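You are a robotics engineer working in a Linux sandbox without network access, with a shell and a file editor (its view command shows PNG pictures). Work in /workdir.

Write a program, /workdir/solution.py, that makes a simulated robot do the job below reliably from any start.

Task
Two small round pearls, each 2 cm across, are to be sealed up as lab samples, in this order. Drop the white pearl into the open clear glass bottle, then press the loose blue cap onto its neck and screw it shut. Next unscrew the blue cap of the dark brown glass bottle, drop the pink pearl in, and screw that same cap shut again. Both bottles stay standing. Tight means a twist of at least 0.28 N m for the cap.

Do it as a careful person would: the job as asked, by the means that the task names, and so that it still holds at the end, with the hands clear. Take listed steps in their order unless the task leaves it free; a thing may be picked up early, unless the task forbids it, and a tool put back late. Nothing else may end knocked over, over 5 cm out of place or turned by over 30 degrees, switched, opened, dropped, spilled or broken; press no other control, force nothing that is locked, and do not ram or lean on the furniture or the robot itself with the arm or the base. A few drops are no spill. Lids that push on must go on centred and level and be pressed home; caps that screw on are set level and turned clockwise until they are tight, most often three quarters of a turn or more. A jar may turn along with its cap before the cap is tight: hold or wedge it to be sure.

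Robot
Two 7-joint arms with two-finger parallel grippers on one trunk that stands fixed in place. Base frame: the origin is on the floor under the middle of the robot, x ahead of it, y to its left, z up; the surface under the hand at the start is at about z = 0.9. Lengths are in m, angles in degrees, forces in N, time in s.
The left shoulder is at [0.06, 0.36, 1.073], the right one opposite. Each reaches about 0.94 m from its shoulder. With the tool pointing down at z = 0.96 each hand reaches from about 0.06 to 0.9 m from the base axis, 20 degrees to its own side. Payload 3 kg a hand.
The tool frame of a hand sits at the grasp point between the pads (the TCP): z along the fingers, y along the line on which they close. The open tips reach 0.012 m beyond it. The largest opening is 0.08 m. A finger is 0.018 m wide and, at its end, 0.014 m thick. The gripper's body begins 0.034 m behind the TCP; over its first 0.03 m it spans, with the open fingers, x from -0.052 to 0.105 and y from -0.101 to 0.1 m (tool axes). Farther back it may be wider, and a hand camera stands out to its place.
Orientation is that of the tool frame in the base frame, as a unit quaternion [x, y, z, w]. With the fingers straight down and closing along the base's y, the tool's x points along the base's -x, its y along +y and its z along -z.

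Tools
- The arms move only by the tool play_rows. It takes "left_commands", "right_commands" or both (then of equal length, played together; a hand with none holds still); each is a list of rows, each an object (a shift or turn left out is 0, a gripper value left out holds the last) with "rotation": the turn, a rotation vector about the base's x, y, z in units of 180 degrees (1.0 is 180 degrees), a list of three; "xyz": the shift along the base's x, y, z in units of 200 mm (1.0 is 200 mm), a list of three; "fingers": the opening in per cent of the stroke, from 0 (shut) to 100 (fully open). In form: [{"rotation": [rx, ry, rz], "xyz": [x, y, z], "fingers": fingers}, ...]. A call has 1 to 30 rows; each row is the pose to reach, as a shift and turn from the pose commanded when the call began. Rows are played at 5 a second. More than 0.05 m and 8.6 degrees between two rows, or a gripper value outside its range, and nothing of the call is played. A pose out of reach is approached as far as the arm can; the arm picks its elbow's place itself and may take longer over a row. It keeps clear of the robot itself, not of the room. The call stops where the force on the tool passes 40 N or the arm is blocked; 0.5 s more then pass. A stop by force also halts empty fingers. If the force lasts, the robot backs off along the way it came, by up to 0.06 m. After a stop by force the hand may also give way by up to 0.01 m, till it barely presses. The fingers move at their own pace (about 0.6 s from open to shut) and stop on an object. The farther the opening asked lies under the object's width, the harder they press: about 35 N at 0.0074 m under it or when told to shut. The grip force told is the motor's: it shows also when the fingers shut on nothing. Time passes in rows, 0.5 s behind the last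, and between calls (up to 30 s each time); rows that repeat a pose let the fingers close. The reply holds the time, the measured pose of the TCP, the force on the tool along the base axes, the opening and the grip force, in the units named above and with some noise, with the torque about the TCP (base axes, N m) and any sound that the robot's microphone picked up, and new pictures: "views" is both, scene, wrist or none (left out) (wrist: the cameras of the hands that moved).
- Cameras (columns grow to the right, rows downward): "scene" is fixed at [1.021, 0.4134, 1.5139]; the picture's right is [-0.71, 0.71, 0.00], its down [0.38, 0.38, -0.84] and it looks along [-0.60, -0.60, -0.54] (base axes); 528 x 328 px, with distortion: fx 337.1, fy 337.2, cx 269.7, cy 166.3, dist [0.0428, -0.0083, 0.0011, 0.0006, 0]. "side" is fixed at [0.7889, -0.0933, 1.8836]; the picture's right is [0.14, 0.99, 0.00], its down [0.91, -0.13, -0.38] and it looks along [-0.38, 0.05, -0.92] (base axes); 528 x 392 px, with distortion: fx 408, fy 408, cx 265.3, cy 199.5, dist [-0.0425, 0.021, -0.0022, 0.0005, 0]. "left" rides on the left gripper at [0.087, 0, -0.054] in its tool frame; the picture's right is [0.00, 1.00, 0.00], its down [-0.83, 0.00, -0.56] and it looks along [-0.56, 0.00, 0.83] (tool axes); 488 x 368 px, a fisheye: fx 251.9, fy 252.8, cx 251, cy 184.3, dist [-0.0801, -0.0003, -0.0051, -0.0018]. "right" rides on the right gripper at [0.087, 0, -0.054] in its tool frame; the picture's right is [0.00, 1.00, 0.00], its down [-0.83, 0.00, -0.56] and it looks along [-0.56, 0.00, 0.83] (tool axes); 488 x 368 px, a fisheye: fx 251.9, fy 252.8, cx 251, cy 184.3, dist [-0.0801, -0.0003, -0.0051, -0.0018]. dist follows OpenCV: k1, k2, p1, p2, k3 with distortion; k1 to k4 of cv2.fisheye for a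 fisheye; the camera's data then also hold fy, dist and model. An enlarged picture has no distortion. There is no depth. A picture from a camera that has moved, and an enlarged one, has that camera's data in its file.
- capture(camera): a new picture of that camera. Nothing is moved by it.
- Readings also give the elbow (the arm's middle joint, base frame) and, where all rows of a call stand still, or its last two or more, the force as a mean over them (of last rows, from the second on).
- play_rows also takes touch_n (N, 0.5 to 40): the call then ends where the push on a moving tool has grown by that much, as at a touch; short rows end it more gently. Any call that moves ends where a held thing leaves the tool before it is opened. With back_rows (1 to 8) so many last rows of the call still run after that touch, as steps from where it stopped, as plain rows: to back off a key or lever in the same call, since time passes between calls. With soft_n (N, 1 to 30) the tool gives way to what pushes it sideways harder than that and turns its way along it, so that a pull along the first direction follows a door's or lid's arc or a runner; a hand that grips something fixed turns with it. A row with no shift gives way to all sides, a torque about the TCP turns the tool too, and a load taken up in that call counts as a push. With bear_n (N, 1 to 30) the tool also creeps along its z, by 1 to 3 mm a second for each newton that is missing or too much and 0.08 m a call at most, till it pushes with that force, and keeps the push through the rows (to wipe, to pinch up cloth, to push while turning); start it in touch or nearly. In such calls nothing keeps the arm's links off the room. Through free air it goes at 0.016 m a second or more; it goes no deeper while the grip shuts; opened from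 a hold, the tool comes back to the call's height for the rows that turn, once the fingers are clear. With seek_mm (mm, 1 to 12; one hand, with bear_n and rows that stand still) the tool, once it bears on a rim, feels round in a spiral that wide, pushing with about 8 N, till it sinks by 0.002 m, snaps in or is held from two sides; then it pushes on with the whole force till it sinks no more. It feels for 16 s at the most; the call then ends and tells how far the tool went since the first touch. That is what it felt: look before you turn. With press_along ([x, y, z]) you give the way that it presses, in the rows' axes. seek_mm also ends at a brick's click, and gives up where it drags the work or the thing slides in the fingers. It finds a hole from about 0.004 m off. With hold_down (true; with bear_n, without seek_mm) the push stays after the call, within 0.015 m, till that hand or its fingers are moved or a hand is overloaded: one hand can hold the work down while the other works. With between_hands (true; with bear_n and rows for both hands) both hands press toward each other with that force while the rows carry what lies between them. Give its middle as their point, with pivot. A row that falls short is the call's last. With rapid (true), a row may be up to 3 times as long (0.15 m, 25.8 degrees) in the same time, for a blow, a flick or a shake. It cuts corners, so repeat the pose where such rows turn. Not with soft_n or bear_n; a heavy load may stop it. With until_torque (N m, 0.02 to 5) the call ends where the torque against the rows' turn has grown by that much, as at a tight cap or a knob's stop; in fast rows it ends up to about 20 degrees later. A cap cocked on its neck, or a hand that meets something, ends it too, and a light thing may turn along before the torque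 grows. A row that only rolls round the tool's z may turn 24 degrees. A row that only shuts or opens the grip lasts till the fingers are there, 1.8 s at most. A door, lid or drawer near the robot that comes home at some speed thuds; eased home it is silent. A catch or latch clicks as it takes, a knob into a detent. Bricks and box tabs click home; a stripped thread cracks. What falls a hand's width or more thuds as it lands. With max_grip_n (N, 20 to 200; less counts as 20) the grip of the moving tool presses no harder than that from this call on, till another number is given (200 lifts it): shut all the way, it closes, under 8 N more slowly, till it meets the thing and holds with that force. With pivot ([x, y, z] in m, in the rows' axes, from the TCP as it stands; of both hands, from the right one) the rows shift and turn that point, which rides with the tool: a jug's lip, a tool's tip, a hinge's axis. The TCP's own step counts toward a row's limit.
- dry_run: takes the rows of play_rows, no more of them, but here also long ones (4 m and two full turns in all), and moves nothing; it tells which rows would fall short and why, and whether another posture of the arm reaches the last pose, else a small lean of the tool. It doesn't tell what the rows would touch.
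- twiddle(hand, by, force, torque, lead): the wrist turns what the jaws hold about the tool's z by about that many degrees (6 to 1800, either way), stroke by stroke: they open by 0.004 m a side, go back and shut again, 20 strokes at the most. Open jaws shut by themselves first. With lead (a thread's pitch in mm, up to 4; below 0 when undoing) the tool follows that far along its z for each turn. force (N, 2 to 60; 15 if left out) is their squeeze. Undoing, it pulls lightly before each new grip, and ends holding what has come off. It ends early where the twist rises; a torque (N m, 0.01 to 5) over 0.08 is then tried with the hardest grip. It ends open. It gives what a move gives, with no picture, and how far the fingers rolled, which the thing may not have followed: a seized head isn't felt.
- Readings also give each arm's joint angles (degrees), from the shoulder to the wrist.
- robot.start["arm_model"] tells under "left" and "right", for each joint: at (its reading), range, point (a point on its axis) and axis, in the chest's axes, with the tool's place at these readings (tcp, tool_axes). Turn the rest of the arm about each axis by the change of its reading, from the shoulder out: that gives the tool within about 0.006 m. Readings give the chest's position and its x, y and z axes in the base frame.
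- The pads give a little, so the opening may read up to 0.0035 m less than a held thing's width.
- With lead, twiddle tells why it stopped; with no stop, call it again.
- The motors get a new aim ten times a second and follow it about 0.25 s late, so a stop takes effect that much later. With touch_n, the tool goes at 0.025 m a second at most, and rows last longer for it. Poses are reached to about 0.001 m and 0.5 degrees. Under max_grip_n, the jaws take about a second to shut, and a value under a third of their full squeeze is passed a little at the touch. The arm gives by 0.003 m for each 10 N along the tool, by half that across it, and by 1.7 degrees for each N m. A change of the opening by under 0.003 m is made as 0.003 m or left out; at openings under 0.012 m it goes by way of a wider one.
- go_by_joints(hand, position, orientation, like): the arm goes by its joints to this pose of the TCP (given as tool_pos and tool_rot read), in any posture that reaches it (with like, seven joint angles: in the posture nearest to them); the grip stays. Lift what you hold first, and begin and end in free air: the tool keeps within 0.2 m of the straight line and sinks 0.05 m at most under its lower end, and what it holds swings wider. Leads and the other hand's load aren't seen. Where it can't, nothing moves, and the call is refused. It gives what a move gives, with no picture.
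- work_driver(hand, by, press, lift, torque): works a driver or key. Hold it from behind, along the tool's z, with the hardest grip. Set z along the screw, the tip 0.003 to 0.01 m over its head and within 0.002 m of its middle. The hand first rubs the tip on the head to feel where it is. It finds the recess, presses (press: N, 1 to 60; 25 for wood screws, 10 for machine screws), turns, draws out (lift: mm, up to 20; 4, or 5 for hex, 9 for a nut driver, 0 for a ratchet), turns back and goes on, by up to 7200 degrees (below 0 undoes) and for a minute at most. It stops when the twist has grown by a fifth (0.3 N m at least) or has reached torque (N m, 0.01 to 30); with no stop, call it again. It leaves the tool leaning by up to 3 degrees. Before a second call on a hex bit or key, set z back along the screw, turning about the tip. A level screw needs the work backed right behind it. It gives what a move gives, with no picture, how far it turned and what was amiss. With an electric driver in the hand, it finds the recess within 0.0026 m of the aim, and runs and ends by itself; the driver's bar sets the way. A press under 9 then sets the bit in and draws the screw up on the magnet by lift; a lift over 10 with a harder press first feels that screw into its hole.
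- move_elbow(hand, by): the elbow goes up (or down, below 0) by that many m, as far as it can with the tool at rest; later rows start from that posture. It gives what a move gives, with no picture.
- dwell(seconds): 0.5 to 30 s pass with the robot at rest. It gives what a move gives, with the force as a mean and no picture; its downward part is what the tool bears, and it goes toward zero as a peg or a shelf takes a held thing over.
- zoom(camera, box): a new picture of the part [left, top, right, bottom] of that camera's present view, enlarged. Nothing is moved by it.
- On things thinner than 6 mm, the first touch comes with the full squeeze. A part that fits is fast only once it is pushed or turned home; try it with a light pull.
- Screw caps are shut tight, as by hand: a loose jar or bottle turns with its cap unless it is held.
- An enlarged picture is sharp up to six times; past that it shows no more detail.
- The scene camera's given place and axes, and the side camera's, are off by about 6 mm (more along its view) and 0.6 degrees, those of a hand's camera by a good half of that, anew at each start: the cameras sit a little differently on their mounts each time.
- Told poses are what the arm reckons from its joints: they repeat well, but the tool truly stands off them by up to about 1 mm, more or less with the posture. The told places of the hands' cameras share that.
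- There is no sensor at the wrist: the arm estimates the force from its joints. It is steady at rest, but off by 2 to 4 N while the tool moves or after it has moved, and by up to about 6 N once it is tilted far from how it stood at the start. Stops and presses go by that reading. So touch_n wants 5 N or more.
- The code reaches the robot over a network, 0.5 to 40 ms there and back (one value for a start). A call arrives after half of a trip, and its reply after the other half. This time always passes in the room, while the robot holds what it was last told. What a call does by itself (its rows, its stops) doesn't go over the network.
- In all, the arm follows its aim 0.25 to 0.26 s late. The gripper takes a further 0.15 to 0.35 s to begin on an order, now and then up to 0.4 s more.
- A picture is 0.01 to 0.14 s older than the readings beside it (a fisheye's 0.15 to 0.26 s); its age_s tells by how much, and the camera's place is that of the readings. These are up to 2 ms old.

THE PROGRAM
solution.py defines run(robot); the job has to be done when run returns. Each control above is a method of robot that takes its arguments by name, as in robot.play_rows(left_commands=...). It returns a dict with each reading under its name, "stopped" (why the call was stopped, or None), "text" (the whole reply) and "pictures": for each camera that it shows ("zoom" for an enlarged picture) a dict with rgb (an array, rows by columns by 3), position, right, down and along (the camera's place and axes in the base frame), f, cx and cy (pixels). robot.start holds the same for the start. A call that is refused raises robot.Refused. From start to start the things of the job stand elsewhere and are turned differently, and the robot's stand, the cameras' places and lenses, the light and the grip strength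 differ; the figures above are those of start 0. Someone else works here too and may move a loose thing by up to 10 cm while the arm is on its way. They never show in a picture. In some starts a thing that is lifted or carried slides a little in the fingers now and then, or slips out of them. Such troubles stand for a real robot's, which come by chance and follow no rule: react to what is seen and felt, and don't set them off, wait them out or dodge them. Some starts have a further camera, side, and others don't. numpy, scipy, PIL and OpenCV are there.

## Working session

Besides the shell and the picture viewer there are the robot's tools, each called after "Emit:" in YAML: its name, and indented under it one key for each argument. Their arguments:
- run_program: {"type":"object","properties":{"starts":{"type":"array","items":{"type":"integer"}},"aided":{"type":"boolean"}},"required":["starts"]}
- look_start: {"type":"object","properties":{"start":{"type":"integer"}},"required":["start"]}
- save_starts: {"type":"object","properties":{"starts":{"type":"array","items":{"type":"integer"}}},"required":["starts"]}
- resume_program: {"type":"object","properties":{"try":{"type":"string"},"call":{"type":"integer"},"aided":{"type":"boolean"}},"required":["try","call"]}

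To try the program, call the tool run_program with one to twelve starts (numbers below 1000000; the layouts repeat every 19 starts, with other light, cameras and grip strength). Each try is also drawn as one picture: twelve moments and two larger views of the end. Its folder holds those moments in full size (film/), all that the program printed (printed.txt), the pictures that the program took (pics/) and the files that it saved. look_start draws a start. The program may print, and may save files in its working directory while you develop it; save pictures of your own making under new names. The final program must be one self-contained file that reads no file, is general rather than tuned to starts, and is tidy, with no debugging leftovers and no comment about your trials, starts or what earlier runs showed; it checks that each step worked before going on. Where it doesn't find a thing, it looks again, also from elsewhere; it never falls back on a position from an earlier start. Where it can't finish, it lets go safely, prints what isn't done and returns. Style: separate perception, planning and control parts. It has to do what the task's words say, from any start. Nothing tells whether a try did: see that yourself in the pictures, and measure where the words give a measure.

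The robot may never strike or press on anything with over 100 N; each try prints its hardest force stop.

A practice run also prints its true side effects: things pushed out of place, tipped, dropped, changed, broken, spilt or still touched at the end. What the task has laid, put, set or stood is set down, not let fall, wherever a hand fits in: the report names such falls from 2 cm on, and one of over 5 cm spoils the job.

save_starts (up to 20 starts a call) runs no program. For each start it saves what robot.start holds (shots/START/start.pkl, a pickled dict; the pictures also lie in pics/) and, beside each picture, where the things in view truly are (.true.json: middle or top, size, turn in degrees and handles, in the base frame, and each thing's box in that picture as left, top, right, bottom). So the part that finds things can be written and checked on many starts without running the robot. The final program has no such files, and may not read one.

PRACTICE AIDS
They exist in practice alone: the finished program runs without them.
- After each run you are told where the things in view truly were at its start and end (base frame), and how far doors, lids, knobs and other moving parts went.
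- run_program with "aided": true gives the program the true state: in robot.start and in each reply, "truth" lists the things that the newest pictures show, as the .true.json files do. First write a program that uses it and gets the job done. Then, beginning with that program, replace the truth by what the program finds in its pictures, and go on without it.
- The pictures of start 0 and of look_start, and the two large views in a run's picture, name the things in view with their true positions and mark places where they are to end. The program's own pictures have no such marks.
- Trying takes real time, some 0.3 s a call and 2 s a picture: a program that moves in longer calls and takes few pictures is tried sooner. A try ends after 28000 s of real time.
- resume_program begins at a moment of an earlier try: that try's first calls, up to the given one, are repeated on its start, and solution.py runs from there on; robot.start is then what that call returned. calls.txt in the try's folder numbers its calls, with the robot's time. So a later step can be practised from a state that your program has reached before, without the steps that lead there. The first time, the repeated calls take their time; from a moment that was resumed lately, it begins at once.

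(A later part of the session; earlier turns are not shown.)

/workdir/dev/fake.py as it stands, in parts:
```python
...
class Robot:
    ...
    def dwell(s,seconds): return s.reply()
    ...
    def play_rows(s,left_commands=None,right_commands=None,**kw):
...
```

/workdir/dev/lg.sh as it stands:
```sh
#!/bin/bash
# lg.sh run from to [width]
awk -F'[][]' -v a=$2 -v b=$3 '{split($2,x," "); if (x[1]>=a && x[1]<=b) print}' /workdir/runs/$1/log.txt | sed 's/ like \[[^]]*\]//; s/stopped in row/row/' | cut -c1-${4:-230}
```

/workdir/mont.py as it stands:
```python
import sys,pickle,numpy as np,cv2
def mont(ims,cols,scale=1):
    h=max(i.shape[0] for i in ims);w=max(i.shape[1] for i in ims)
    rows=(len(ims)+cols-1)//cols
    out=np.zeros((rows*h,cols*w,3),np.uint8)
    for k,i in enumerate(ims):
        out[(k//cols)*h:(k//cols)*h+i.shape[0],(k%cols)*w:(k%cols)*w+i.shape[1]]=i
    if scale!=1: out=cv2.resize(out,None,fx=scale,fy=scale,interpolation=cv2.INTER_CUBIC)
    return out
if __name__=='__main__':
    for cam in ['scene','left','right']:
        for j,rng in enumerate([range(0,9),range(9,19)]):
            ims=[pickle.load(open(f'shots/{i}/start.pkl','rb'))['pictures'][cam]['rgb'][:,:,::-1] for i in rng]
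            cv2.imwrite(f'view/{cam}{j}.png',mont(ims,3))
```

```bash
cd /workdir && dev/lg.sh 015_start3 95 215 250 | grep -v "approach"
```

```text
[95 91s] go r [0.5689, -0.399, 1.1163] yaw 14.8 F [-1.0, 1.4, -0.6] Tz -0.11 -0.13 w 0.02 g 21.4 q [-1, -8, -3, 121, -1, 67, -19]    
[97 92s] see mouth exp [ 0.5696 -0.3986] range 0.16 [ 0.569  -0.3975] dz -0.3 true [0.568, -0.397, 0.968] tilt 0 ERR [ 1.  -0.5]
[98 93s] pl r [0.5684, -0.3974, 1.0693] yaw 14.9 F [-1.5, 1.3, 0.0] Tz -0.13 -0.1 w 0.02 g 21.8 q [-1, -6, -3, 126, 0, 60, -19]     
[100 94s] see mouth exp [ 0.569  -0.3975] range 0.12 [ 0.5691 -0.3971] dz -0.2 true [0.568, -0.397, 0.968] tilt 0 ERR [ 1.1 -0.1]
[101 96s] pl r [0.5687, -0.3976, 1.0529] yaw 14.9 F [-2.6, 0.3, 0.7] Tz -0.13 0.03 w 0.02 g 21.2 q [-1, -5, -3, 128, 0, 58, -19]  {'touch_n': 10}   
[102 97s] pl r [0.5687, -0.3976, 1.0529] yaw 14.9 F [-2.6, 0.2, 0.7] Tz -0.13 0.03 w 0.03 g 0.1 q [-1, -5, -3, 128, 0, 58, -19]   thud  
[103 97s] pl r [0.5693, -0.3971, 1.0689] yaw 14.9 F [-1.2, 0.2, -0.6] Tz -0.21 -0.06 w 0.03 g 0.0 q [-1, -6, -3, 126, 0, 60, -19]     
[104 98s] pl r [0.5691, -0.3989, 1.1165] yaw 14.9 F [0.0, -0.2, 0.4] Tz -0.19 -0.14 w 0.03 g 0.2 q [-1, -8, -3, 121, 0, 67, -19]     
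[104 98s] >> peek right white pearl clear bottle
[105 100s] go r [0.6546, -0.3974, 1.1162] yaw -0.0 F [-1.3, 1.9, 0.0] Tz -0.12 0.07 w 0.03 g 0.1 q [-10, 7, 6, 103, -1, 70, -3]    
[107 101s] inside True {'name': 'coin pearl', 'centre': [0.57, -0.409, 0.911], 'size': [0.021, 0.02, 0.012], 'yaw': 148.0, 'tilt': 0, 'foot_top_z': [0.905, 0.917]}
[107 101s] >> let_go
[108 102s] pl r [0.6547, -0.3975, 1.116] yaw 0.1 F [-1.4, 1.8, 0.1] Tz -0.16 0.04 w 0.0796 g 0.0 q [-10, 7, 6, 103, -1, 70, -3]     
[109 104s] go r [0.48, -0.3962, 1.3234] yaw 0.1 F [-1.2, -1.3, 0.7] Tz -0.06 -0.04 w 0.0796 g 0.1 q [-6, -21, 1, 103, 0, 98, -5]    
[109 104s] >> close clear bottle
[109 104s] >> survey clear bottle
[113 105s] see mouth exp [ 0.57 -0.4 ] range 0.38 [ 0.5695 -0.3986] dz -1.8 true [0.568, -0.397, 0.968] tilt 0 ERR [ 1.5 -1.6]
[114 105s] see capped exp [0.628 0.352] range 0.43 [0.6258 0.3544] dz 0.6 true [0.625, 0.354, 1.029] tilt 0 ERR [0.8 0.4]
[115 105s] see cap exp [ 0.712 -0.222] range 0.59 [ 0.7115 -0.2223] dz -1.7 true [0.625, 0.354, 1.029] tilt 0 ERR [  86.5 -576.3]
[116 105s] see pink exp [0.652 0.248] range 0.56 [0.6523 0.2508] dz 0.9 true [0.651, 0.25, 0.906] tilt 0 ERR [1.3 0.8]
[116 105s] >> hold clear bottle
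[116 105s] PRINT Trying to screw the loose cap onto the clear bottle: no free path was found for the left arm.
[116 105s] >> let_go
[116 105s] >> close clear bottle
[116 105s] >> survey clear bottle
[119 105s] see mouth exp [ 0.57 -0.4 ] range 0.38 [ 0.5695 -0.3985] dz -1.7 true [0.568, -0.397, 0.968] tilt 0 ERR [ 1.5 -1.5]
[120 105s] see capped exp [0.626 0.352] range 0.42 [0.6258 0.3543] dz 0.5 true [0.625, 0.354, 1.029] tilt 0 ERR [0.8 0.3]
[121 105s] see cap exp [ 0.712 -0.222] range 0.59 [ 0.7115 -0.2223] dz -1.5 true [0.625, 0.354, 1.029] tilt 0 ERR [  86.5 -576.3]
[122 105s] see pink exp [0.652 0.248] range 0.56 [0.6523 0.2507] dz 4.4 true [0.651, 0.25, 0.906] tilt 0 ERR [1.3 0.7]
[122 105s] >> hold clear bottle
[123 122s] go l [0.6745, 0.3035, 1.3275] yaw -45.5 F [-4.3, -0.3, -3.4] Tz -0.22 -0.03 w 0.08 g 0.0 q [11, 0, 5, 91, -39, 74, -22]    
[124 124s] go l [0.7439, -0.0199, 1.304] yaw -148.7 F [-4.3, -2.2, -2.2] Tz -0.05 -0.03 w 0.08 g 0.1 q [36, 21, 0, 79, -80, 50, -39]    
[125 126s] go l [0.5375, -0.3754, 1.1455] yaw 145.0 F [-2.7, -4.2, 3.0] Tz 0.51 -0.09 w 0.08 g 0.2 q [58, 42, -1, 67, -120, 26, -55]    
[127 127s] see mouth exp [ 0.5695 -0.3985] range 0.22 [ 0.569  -0.3982] dz 0.4 true [0.568, -0.397, 0.968] tilt 0 ERR [ 1.  -1.2]
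[128 129s] pl l [0.537, -0.3776, 1.0653] yaw 144.9 F [-3.1, -2.7, 1.6] Tz 0.46 -0.07 w 0.08 g 0.0 q [60, 46, -2, 69, -129, 31, -44]     
[129 130s] pl l [0.5365, -0.3761, 1.0665] yaw 145.0 F [-3.8, -3.2, 1.0] Tz 0.3 -0.04 w 0.08 g 0.1 q [60, 46, -2, 69, -129, 31, -44]     
[131 131s] see mouth exp [ 0.569  -0.3982] range 0.15 [ 0.569  -0.3983] dz 0.3 true [0.568, -0.397, 0.968] tilt 0 ERR [ 1.  -1.3]
[132 136s] pl l [0.5372, -0.3757, 0.9583] yaw 144.9 F [-3.1, -5.1, 3.0] Tz 0.49 -0.04 w 0.08 g 0.0 q [61, 55, -2, 68, -136, 36, -34]  {'touch_n': 10}   
[133 138s] pl l [0.5651, -0.3959, 0.9581] yaw 145.0 F [-5.4, -5.4, 0.0] Tz 0.66 -0.06 w 0.08 g 0.0 q [58, 64, -1, 53, -132, 31, -41]  {'touch_n': 10}   
[134 139s] pl l [0.5653, -0.3955, 0.9578] yaw 145.0 F [-3.3, -3.8, 2.8] Tz 0.45 -0.06 w 0.0684 g 42.5 q [58, 64, -1, 53, -132, 31, -41]  {'max_grip_n': 200}   
[134 139s] >> pick right cap
[135 141s] pl r [0.4801, -0.396, 1.3229] yaw 0.2 F [-2.0, 0.5, 1.2] Tz 0.43 -0.05 w 0.066 g 0.0 q [-6, -21, 1, 103, 0, 98, -5]     
[136 144s] go r [0.7116, -0.2213, 1.1156] yaw 75.2 F [0.0, -0.5, 0.9] Tz 0.45 0.08 w 0.066 g 0.1 q [11, 20, 1, 85, 0, 75, -63]    
[138 145s] see cap exp [ 0.7115 -0.2223] range 0.27 [ 0.7111 -0.22  ] dz 0.9 true [0.71, -0.22, 0.913] tilt 0 ERR [1.1 0. ]
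[139 146s] pl r [0.7109, -0.2203, 0.974] yaw 75.0 F [-1.3, 0.6, -2.5] Tz 0.46 0.04 w 0.066 g 0.1 q [11, 26, 1, 97, -1, 57, -62]     
[141 147s] see cap exp [ 0.7111 -0.22  ] range 0.14 [ 0.7106 -0.2202] dz -0.1 true [0.71, -0.22, 0.913] tilt 0 ERR [ 0.6 -0.2]
[142 150s] pl r [0.7108, -0.2211, 0.9177] yaw 75.0 F [-1.3, 1.0, 0.4] Tz 0.47 -0.04 w 0.066 g 0.0 q [11, 30, 2, 100, -1, 51, -62]  {'touch_n': 10}   
[143 151s] pl r [0.7112, -0.2195, 0.9178] yaw 75.0 F [-1.7, 1.0, 0.3] Tz 0.43 -0.09 w 0.066 g 0.0 q [11, 30, 2, 100, -1, 50, -62]     
[144 152s] pl r [0.7103, -0.2203, 0.9181] yaw 75.0 F [-2.2, 1.5, 0.9] Tz 0.46 0.03 w 0.066 g 0.1 q [11, 30, 2, 100, -1, 51, -62]     
[145 153s] pl r [0.7103, -0.2202, 0.918] yaw 74.7 F [-2.0, 1.1, 1.3] Tz 0.42 0.07 w 0.0468 g 42.9 q [11, 30, 2, 100, -1, 51, -62]  {'max_grip_n': 200}   
[146 154s] pl r [0.7103, -0.2208, 0.9735] yaw 74.7 F [-1.7, 1.0, -0.8] Tz 0.43 -0.09 w 0.0468 g 42.9 q [11, 26, 2, 98, -1, 57, -62]     
[147 156s] pl r [0.7115, -0.221, 1.1157] yaw 74.7 F [-1.4, 1.2, 0.9] Tz 0.47 -0.15 w 0.0468 g 42.9 q [10, 20, 2, 85, -1, 75, -62]     
[148 159s] go r [0.5689, -0.3987, 1.1157] yaw 144.7 F [0.0, 0.0, 1.4] Tz 0.45 -0.03 w 0.0468 g 43.2 q [-2, -8, -2, 121, 0, 67, -149]    
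[150 160s] see mouth exp [ 0.569  -0.3983] range 0.16 [ 0.5687 -0.3977] dz -0.1 true [0.568, -0.398, 0.968] tilt 0 ERR [0.7 0.3]
[151 161s] pl r [0.5678, -0.397, 1.0667] yaw 145.3 F [-1.8, -0.2, 0.4] Tz 0.42 -0.03 w 0.0468 g 43.4 q [-2, -6, -2, 126, 0, 60, -149]     
[151 161s] >> seat right clear bottle
[153 162s] inhand [ 0.5689 -0.3974  1.0613] tool [ 1.1 -0.4  0.4] lean -0.7 true [0.569, -0.397, 1.062] tilt 0
[154 163s] pl r [0.5686, -0.3973, 1.06] yaw 145.1 F [-1.0, -1.2, 0.3] Tz 0.47 -0.03 w 0.0468 g 43.2 q [-2, -6, -2, 127, -1, 58, -149]     
[155 164s] pl r [0.5682, -0.3984, 1.0603] yaw 144.7 F [-1.1, -0.7, -1.0] Tz 0.46 -0.13 w 0.0468 g 42.8 q [-2, -6, -2, 128, 0, 58, -149]     
[156 164s] pl r [0.5681, -0.3981, 1.06] yaw 144.8 F [-0.6, -0.1, -0.2] Tz 0.45 -0.11 w 0.0468 g 43.3 q [-2, -6, -2, 127, -1, 58, -148]     
[157 165s] pl r [0.5685, -0.3973, 1.0607] yaw 144.8 F [-0.6, -0.4, 0.2] Tz 0.46 -0.17 w 0.0468 g 43.1 q [-2, -6, -2, 127, 0, 58, -149]     
[158 166s] pl r [0.5684, -0.3972, 1.0597] yaw 144.8 F [-0.7, -0.6, 0.2] Tz 0.47 -0.07 w 0.0468 g 42.8 q [-2, -6, -2, 128, 0, 58, -149]     
[159 169s] pl r [0.5684, -0.3981, 1.0385] yaw 144.8 F [-2.7, 0.1, 11.8] Tz 0.54 -0.04 w 0.0468 g 43.0 q [-2, -5, -2, 129, -1, 54, -148]  {'bear_n': 12}   
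[160 170s] pl r [0.5684, -0.3982, 1.0385] yaw 144.8 F [0.3, -0.4, 1.7] Tz 0.57 -0.06 w 0.06 g 0.1 q [-2, -5, -2, 129, -1, 55, -148]     
[160 170s] >> stroke right
[161 172s] pl r [0.5693, -0.3974, 1.0307] yaw -179.8 F [0.3, 0.8, 1.2] Tz 0.57 -0.1 w 0.06 g 0.0 q [-1, -4, -3, 129, 0, 54, -184]     
[162 173s] pl r [0.5685, -0.3982, 1.0361] yaw -180.0 F [0.5, 1.5, 0.5] Tz 0.57 -0.06 w 0.06 g 0.1 q [-1, -4, -3, 129, 0, 55, -184]     
[163 175s] pl r [0.5685, -0.3982, 1.0361] yaw -180.0 F [0.8, 1.6, 0.9] Tz 0.58 -0.07 w 0.0464 g 43.2 q [-1, -4, -3, 129, 0, 55, -184]  {'max_grip_n': 200}   
[164 179s] pl r [0.5682, -0.3984, 1.0352] yaw 110.1 F [-5.2, 0.3, 9.3] Tz 0.37 -0.03 w 0.0464 g 43.1 q [-3, -4, -2, 129, 0, 55, -114]  {'bear_n': 10, 'until_torque': 0.6}   
[165 180s] << stroke 0.18 [('cap', [0.568, -0.398, 1.033], 90.0, 0), ('lab', [0.568, -0.398, 0.968], 35.0, 0)]
[165 180s] >> stroke right
[166 182s] pl r [0.5693, -0.3978, 1.0351] yaw 110.1 F [1.8, 2.0, -1.1] Tz 0.4 -0.02 w 0.0592 g 0.1 q [-3, -4, -2, 129, -1, 55, -114]     
[167 184s] pl r [0.568, -0.3953, 1.0359] yaw 179.7 F [-3.9, 7.6, 12.1] Tz 0.39 -0.06 w 0.0592 g 0.1 q [0, -4, -4, 129, -1, 56, -183]     
[168 185s] pl r [0.5689, -0.3966, 1.036] yaw 179.7 F [-3.6, 9.3, 11.6] Tz 0.32 -0.04 w 0.0592 g 0.1 q [0, -4, -4, 129, -1, 55, -183]     
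[169 186s] pl r [0.5681, -0.401, 1.0314] yaw -179.8 F [-0.9, 1.8, 2.7] Tz 0.63 -0.07 w 0.06 g 0.1 q [-1, -4, -4, 129, 0, 55, -185]     
[170 187s] pl r [0.5683, -0.3981, 1.0368] yaw 179.8 F [-1.2, 1.3, 1.6] Tz 0.59 -0.01 w 0.06 g 0.1 q [0, -4, -4, 129, 0, 55, -184]     
[171 187s] pl r [0.5692, -0.3973, 1.0357] yaw 179.8 F [-1.2, 1.3, 2.1] Tz 0.59 -0.16 w 0.06 g 0.1 q [0, -4, -4, 129, 0, 55, -184]     
[172 189s] pl r [0.5691, -0.398, 1.0352] yaw 179.8 F [-1.2, 0.3, 1.6] Tz 0.72 -0.02 w 0.0464 g 43.1 q [0, -4, -4, 129, 0, 55, -184]  {'max_grip_n': 200}   
[173 194s] pl r [0.5693, -0.3983, 1.0344] yaw 110.0 F [-4.9, -4.7, -1.4] Tz 0.79 -0.04 w 0.0464 g 43.4 q [-2, -4, -2, 129, 0, 55, -114]  {'until_torque': 0.6}   
[174 195s] << stroke -0.05 [('cap', [0.569, -0.398, 1.033], 89.0, 0), ('lab', [0.569, -0.398, 0.968], 36.0, 0)]
[174 195s] >> stroke right
[175 196s] pl r [0.5694, -0.3979, 1.0345] yaw 110.0 F [-3.4, -2.3, -1.6] Tz 0.59 -0.15 w 0.0604 g 0.0 q [-2, -4, -2, 129, 0, 55, -114]     
[176 199s] pl r [0.569, -0.397, 1.0362] yaw -180.0 F [-1.3, -0.7, 1.0] Tz 0.59 -0.03 w 0.0604 g 0.0 q [0, -4, -4, 129, 0, 56, -184]     
[177 199s] pl r [0.5685, -0.3979, 1.0363] yaw 179.7 F [-0.9, -0.9, 0.7] Tz 0.6 -0.03 w 0.0604 g 0.0 q [0, -4, -4, 129, 0, 56, -184]     
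[178 201s] pl r [0.5685, -0.3984, 1.0364] yaw 179.7 F [-1.1, -0.7, 0.7] Tz 0.55 -0.16 w 0.0472 g 42.5 q [0, -4, -4, 129, 0, 55, -184]  {'max_grip_n': 200}   
[179 206s] pl r [0.5685, -0.3984, 1.0356] yaw 110.0 F [-0.7, 1.3, 0.9] Tz 0.53 0.05 w 0.0472 g 42.8 q [-2, -4, -2, 129, 0, 55, -114]  {'until_torque': 0.6}   
[180 207s] << stroke 0.07 [('cap', [0.569, -0.398, 1.032], 20.0, 0), ('lab', [0.569, -0.398, 0.968], 36.0, 0)]
[180 207s] >> stroke right
[181 208s] pl r [0.5685, -0.3984, 1.0356] yaw 109.6 F [-0.6, 1.1, 1.2] Tz 0.53 0.03 w 0.06 g 0.2 q [-2, -4, -2, 129, 0, 55, -114]     
[182 210s] pl r [0.5681, -0.3975, 1.0357] yaw -179.8 F [-0.4, 0.7, 0.8] Tz 0.54 -0.12 w 0.06 g 0.0 q [0, -4, -5, 129, 0, 55, -184]     
[183 212s] pl r [0.5684, -0.3981, 1.0358] yaw -179.8 F [-0.9, 0.0, 0.3] Tz 0.55 -0.09 w 0.0464 g 42.6 q [0, -4, -5, 129, 0, 55, -184]  {'max_grip_n': 200}   
[184 216s] pl r [0.5687, -0.3978, 1.0348] yaw 110.3 F [-2.6, -3.6, -0.4] Tz 0.44 -0.07 w 0.0464 g 43.4 q [-2, -4, -2, 129, 0, 55, -114]  {'until_torque': 0.6}   
[185 218s] << stroke 0.08 [('cap', [0.569, -0.398, 1.031], -50.0, 0), ('lab', [0.569, -0.398, 0.968], 36.0, 0)]
[185 218s] >> stroke right
[186 219s] pl r [0.5687, -0.3978, 1.0347] yaw 110.3 F [-1.0, -1.5, -0.4] Tz 0.45 -0.08 w 0.0596 g 0.1 q [-2, -4, -2, 129, 0, 55, -114]     
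[187 221s] pl r [0.569, -0.3972, 1.036] yaw 179.8 F [-0.7, 0.1, -0.2] Tz 0.45 -0.11 w 0.0596 g 0.0 q [1, -4, -5, 129, -1, 56, -183]     
[188 223s] pl r [0.5685, -0.3981, 1.0364] yaw 179.8 F [-0.1, -1.9, -0.3] Tz 0.41 -0.17 w 0.046 g 42.7 q [1, -4, -5, 129, -1, 55, -183]  {'max_grip_n': 200}   
[189 227s] pl r [0.5684, -0.3978, 1.0354] yaw 109.7 F [-2.9, -2.9, 1.1] Tz 0.46 -0.02 w 0.046 g 43.5 q [-1, -4, -3, 129, 0, 55, -114]  {'until_torque': 0.6}   
[190 228s] << stroke 0.04 [('cap', [0.569, -0.397, 1.031], -120.0, 0), ('lab', [0.569, -0.397, 0.968], 36.0, 0)]
[190 228s] >> stroke right
[191 229s] pl r [0.5685, -0.3974, 1.0354] yaw 109.7 F [-2.4, 0.1, 1.0] Tz 0.45 -0.02 w 0.06 g 0.0 q [-1, -4, -3, 129, 0, 55, -114]     
[192 232s] pl r [0.5687, -0.3978, 1.0358] yaw 179.9 F [-3.4, 0.9, -0.7] Tz 0.47 -0.11 w 0.06 g 0.0 q [1, -4, -5, 129, -1, 56, -184]     
[193 234s] pl r [0.5686, -0.3981, 1.0358] yaw 179.9 F [-3.3, 0.4, -0.3] Tz 0.44 -0.16 w 0.0468 g 43.6 q [1, -4, -5, 129, 0, 56, -184]  {'max_grip_n': 200}   
[194 238s] pl r [0.5683, -0.3983, 1.0351] yaw 110.1 F [-1.6, -0.1, -0.3] Tz 0.34 0.01 w 0.0468 g 43.0 q [-1, -4, -3, 129, 0, 55, -114]  {'until_torque': 0.6}   
[195 239s] << stroke 0.10 [('cap', [0.568, -0.398, 1.03], 170.0, 0), ('lab', [0.569, -0.398, 0.968], 36.0, 0)]
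[195 239s] >> stroke right
[196 240s] pl r [0.5689, -0.3975, 1.0351] yaw 110.2 F [-1.1, 1.1, 0.3] Tz 0.28 0.02 w 0.0596 g 0.0 q [-1, -4, -3, 129, 0, 55, -114]     
[197 243s] pl r [0.5684, -0.3981, 1.0359] yaw 179.8 F [-0.7, -1.3, -1.3] Tz 0.26 -0.02 w 0.0596 g 0.0 q [1, -4, -6, 129, 0, 55, -184]     
[198 244s] pl r [0.5687, -0.3981, 1.0361] yaw 179.8 F [-0.8, -1.2, -1.0] Tz 0.29 0.0 w 0.0468 g 42.8 q [1, -4, -6, 129, 0, 55, -184]  {'max_grip_n': 200}   
[199 249s] pl r [0.5686, -0.3984, 1.0352] yaw 110.0 F [1.2, 1.6, 0.4] Tz 0.18 0.01 w 0.0468 g 43.3 q [-1, -4, -4, 129, 0, 55, -114]  {'until_torque': 0.6}   
[200 250s] << stroke 0.01 [('cap', [0.569, -0.398, 1.029], 100.0, 0), ('lab', [0.569, -0.398, 0.968], 36.0, 0)]
[200 250s] >> stroke right
[201 251s] pl r [0.5686, -0.3985, 1.0352] yaw 109.4 F [1.2, 1.3, 0.6] Tz 0.26 -0.12 w 0.06 g 0.0 q [-1, -4, -3, 129, 0, 55, -114]     
[202 254s] pl r [0.5685, -0.397, 1.0365] yaw -179.7 F [1.0, 0.7, 1.6] Tz 0.29 -0.12 w 0.06 g 0.0 q [2, -4, -6, 129, -1, 56, -184]     
[203 254s] pl r [0.5685, -0.3973, 1.0366] yaw -180.0 F [0.9, 0.7, 1.6] Tz 0.29 -0.11 w 0.06 g 0.1 q [2, -4, -6, 129, -1, 56, -184]     
[204 256s] pl r [0.5694, -0.3981, 1.036] yaw 179.7 F [-1.6, 0.2, 1.7] Tz 0.44 -0.04 w 0.046 g 43.0 q [2, -4, -6, 129, 0, 55, -184]  {'max_grip_n': 200}   
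[205 260s] pl r [0.5694, -0.398, 1.0358] yaw 152.1 F [-2.4, 0.9, 1.1] Tz 0.88 -0.4 w 0.0456 g 42.2 q [1, -4, -5, 129, 0, 55, -156]  {'until_torque': 0.6}  STOP row 10 (right hand): the torque grew by the amount asked; the commanded pose is now the me
[206 261s] << stroke -0.35 [('cap', [0.569, -0.398, 1.029], 75.0, 0), ('lab', [0.569, -0.398, 0.968], 35.0, 0)]
[206 261s] >> stroke right
[207 262s] pl r [0.5695, -0.3981, 1.0358] yaw 152.7 F [-2.1, 0.2, 0.9] Tz 0.56 -0.14 w 0.0596 g 0.0 q [1, -4, -5, 129, -1, 56, -156]     
[208 264s] pl r [0.5686, -0.3986, 1.0356] yaw -180.0 F [-2.0, 0.3, 1.1] Tz 0.55 0.01 w 0.0596 g 0.2 q [2, -4, -6, 129, 0, 55, -184]     
[209 264s] pl r [0.5686, -0.3969, 1.0368] yaw 179.9 F [-2.5, 0.1, 0.0] Tz 0.58 -0.09 w 0.0596 g 0.1 q [2, -4, -6, 129, -1, 56, -184]     
[210 265s] pl r [0.5689, -0.3985, 1.0357] yaw 179.9 F [-2.1, 0.4, 0.2] Tz 0.55 -0.11 w 0.0596 g 0.1 q [2, -4, -6, 129, -1, 55, -184]     
[211 266s] pl r [0.5687, -0.3972, 1.0354] yaw 179.9 F [-1.9, 0.1, 0.0] Tz 0.54 -0.08 w 0.0596 g 0.0 q [2, -4, -6, 129, -1, 55, -184]     
[212 268s] pl r [0.5688, -0.3977, 1.0355] yaw 179.8 F [-2.1, -1.0, 0.3] Tz 0.55 -0.05 w 0.046 g 42.8 q [2, -4, -6, 129, -1, 55, -184]  {'max_grip_n': 200}   
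[213 269s] pl r [0.5687, -0.3977, 1.0358] yaw 177.0 F [-1.1, -0.2, 1.0] Tz 0.75 -0.22 w 0.0456 g 42.2 q [2, -4, -6, 129, -1, 55, -181]  {'until_torque': 0.6}  STOP row 3 (right hand): the torque grew by the amount asked; the commanded pose is now the
[214 270s] << stroke -0.28 [('cap', [0.568, -0.397, 1.029], 74.0, 0), ('lab', [0.568, -0.398, 0.968], 34.0, 0)]
[214 270s] >> stroke right
[215 271s] pl r [0.5688, -0.3975, 1.0358] yaw 177.5 F [-2.4, 0.4, 0.9] Tz 0.56 0.05 w 0.0596 g 0.1 q [2, -4, -6, 129, -1, 55, -181]     
```

```bash
cd /workdir && cp solution.py old/sol_015.py && cat > solution.py <<'E'
import numpy as np, cv2
def run(robot):
    print(sorted(robot.start.keys()))
    def show(tag,r):
        print(tag,r['right_tool_pos'],r['right_wrist_force'],r['right_ft_torque'],r['right_width'],r['left_wrist_force'],r['stopped'],[(t['centre'],t['yaw'],t['tilt']) for t in r.get('truth',[]) if t['name']=='cap' and t['centre'][1]<0])
    show('start',robot.start)
    robot.capture(camera='left');robot.capture(camera='right')
    rows=[{"xyz":[-0.0006/0.2*k/9,0,0.001/0.2*k/9],"rotation":[0,0,70/180*k/9]} for k in range(1,10)]
    r=robot.play_rows(right_commands=rows);show('swing',r)
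    r=robot.dwell(seconds=0.5);show('dwell',r)
    robot.capture(camera='left');robot.capture(camera='right')
    robot.zoom(camera='right',box=[150,60,350,260])
    robot.zoom(camera='left',box=[150,0,350,200])
E
```

```text
(no output)
```

Emit:
resume_program:
  try: "runs/015_start3"
  call: 166
  aided: true

```text
start 3: the program ran to its end; ended at 186 s after 8 calls; force stops 0; side effects: lab bottle is still touched; lab bottle/cap is still touched; picture: runs/016_start3/film.png
truly, at the start (base frame, m): coin pearl middle [0.605, -0.115, 0.906], turned 147.0 degrees; lab bottle top [0.569, -0.324, 0.905], turned 48.0 degrees; lab bottle middle [0.569, -0.324, 0.968], turned 48.0 degrees; lab bottle middle [0.625, 0.354, 0.968], turned -88.0 degrees; coin pearl middle [0.651, 0.25, 0.906], turned 90.0 degrees; lab bottle top [0.625, 0.354, 0.905], turned -88.0 degrees; cap middle [0.625, 0.354, 1.029], turned -88.0 degrees; cap middle [0.71, -0.22, 0.913], turned 90.0 degrees
truly, at the end (base frame, m): coin pearl middle [0.567, -0.411, 0.911], turned 149.0 degrees; lab bottle top [0.566, -0.399, 0.906], turned 35.0 degrees; lab bottle middle [0.567, -0.401, 0.969], turned 35.0 degrees; lab bottle middle [0.625, 0.354, 0.968], turned -88.0 degrees; coin pearl middle [0.651, 0.25, 0.906], turned 90.0 degrees; cap middle [0.568, -0.402, 1.034], turned 160.0 degrees; swivel clasp middle [0.829, -0.434, 0.903], turned 84.0 degrees; dice keyring middle [0.826, -0.372, 0.909], turned 83.0 degrees; resin bear keyring middle [0.832, -0.31, 0.915], turned 83.0 degrees; flower charm middle [0.829, -0.496, 0.904], turned 89.0 degrees; star charm middle [0.829, -0.558, 0.904], turned 99.0 degrees; resin pendant middle [0.84, -0.19,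 0.902], turned 90.0 degrees; heart charm middle [0.829, -0.62, 0.904], turned 100.0 degrees; leather fob middle [0.95, -0.4, 0.902], turned -178.0 degrees; leather fob middle [0.95, -0.345, 0.902], turned -173.0 degrees; leather fob middle [0.95, -0.29, 0.902], turned -175.0 degrees
truly, parts that move: round-nose pliers moving handle turns from 0 (shut) to 30 (open) degrees: 5 at the start, 5 to 5 on the way, 5 at the end; flat-nose pliers moving handle turns from 0 (shut) to 30 (open) degrees: 5 at the start, 5 to 5 on the way, 5 at the end
['arm_model', 'chest axes', 'chest position', 'left_elbow', 'left_ft_torque', 'left_grasp_force', 'left_joint angles', 'left_mean force', 'left_tool_pos', 'left_tool_rot', 'left_width', 'left_wrist_force', 'pictures', "right joints allow a turn about the tool's z of", 'right_elbow', 'right_ft_torque', 'right_grasp_force', 'right_joint angles', 'right_mean force', 'right_tool_pos', 'right_tool_rot', 'right_width', 'right_wrist_force', 'stopped', 'text', 'time_s', 'truth']
start [0.5694, -0.3977, 1.0353] [1.8, 2.0, -1.1] [-0.22, -0.28, -0.02] 0.0592 [-7.4, -5.8, 2.6] None [([0.563, -0.4, 1.033], 90.0, 1)]
swing [0.568, -0.3953, 1.0359] [-4.4, 6.2, 12.2] [-0.33, -0.16, -0.05] 0.0592 [-2.6, -11.6, 1.3] None [([0.568, -0.402, 1.034], 160.0, 1)]
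dwell [0.5681, -0.3953, 1.0359] [-4.1, 6.2, 11.8] [-0.33, -0.17, -0.07] 0.0592 [-2.9, -11.2, 1.3] None [([0.568, -0.402, 1.034], 160.0, 1)]
```

```bash
cd /workdir && ls runs/016_start3/pics/*.png && python3 - <<'E'
import cv2,glob
from mont import mont
f=sorted(glob.glob('runs/016_start3/pics/*.png'))
f=[x for x in f if 'scene' not in x and 'side' not in x][-6:]
print(f)
cv2.imwrite('view/a.png',mont([cv2.imread(x) for x in f],3))
E
```

```text
runs/016_start3/pics/194_left.png
runs/016_start3/pics/195_right.png
runs/016_start3/pics/198_left.png
runs/016_start3/pics/199_right.png
runs/016_start3/pics/200_zoom.png
runs/016_start3/pics/201_zoom.png
['runs/016_start3/pics/194_left.png', 'runs/016_start3/pics/195_right.png', 'runs/016_start3/pics/198_left.png', 'runs/016_start3/pics/199_right.png', 'runs/016_start3/pics/200_zoom.png', 'runs/016_start3/pics/201_zoom.png']
```

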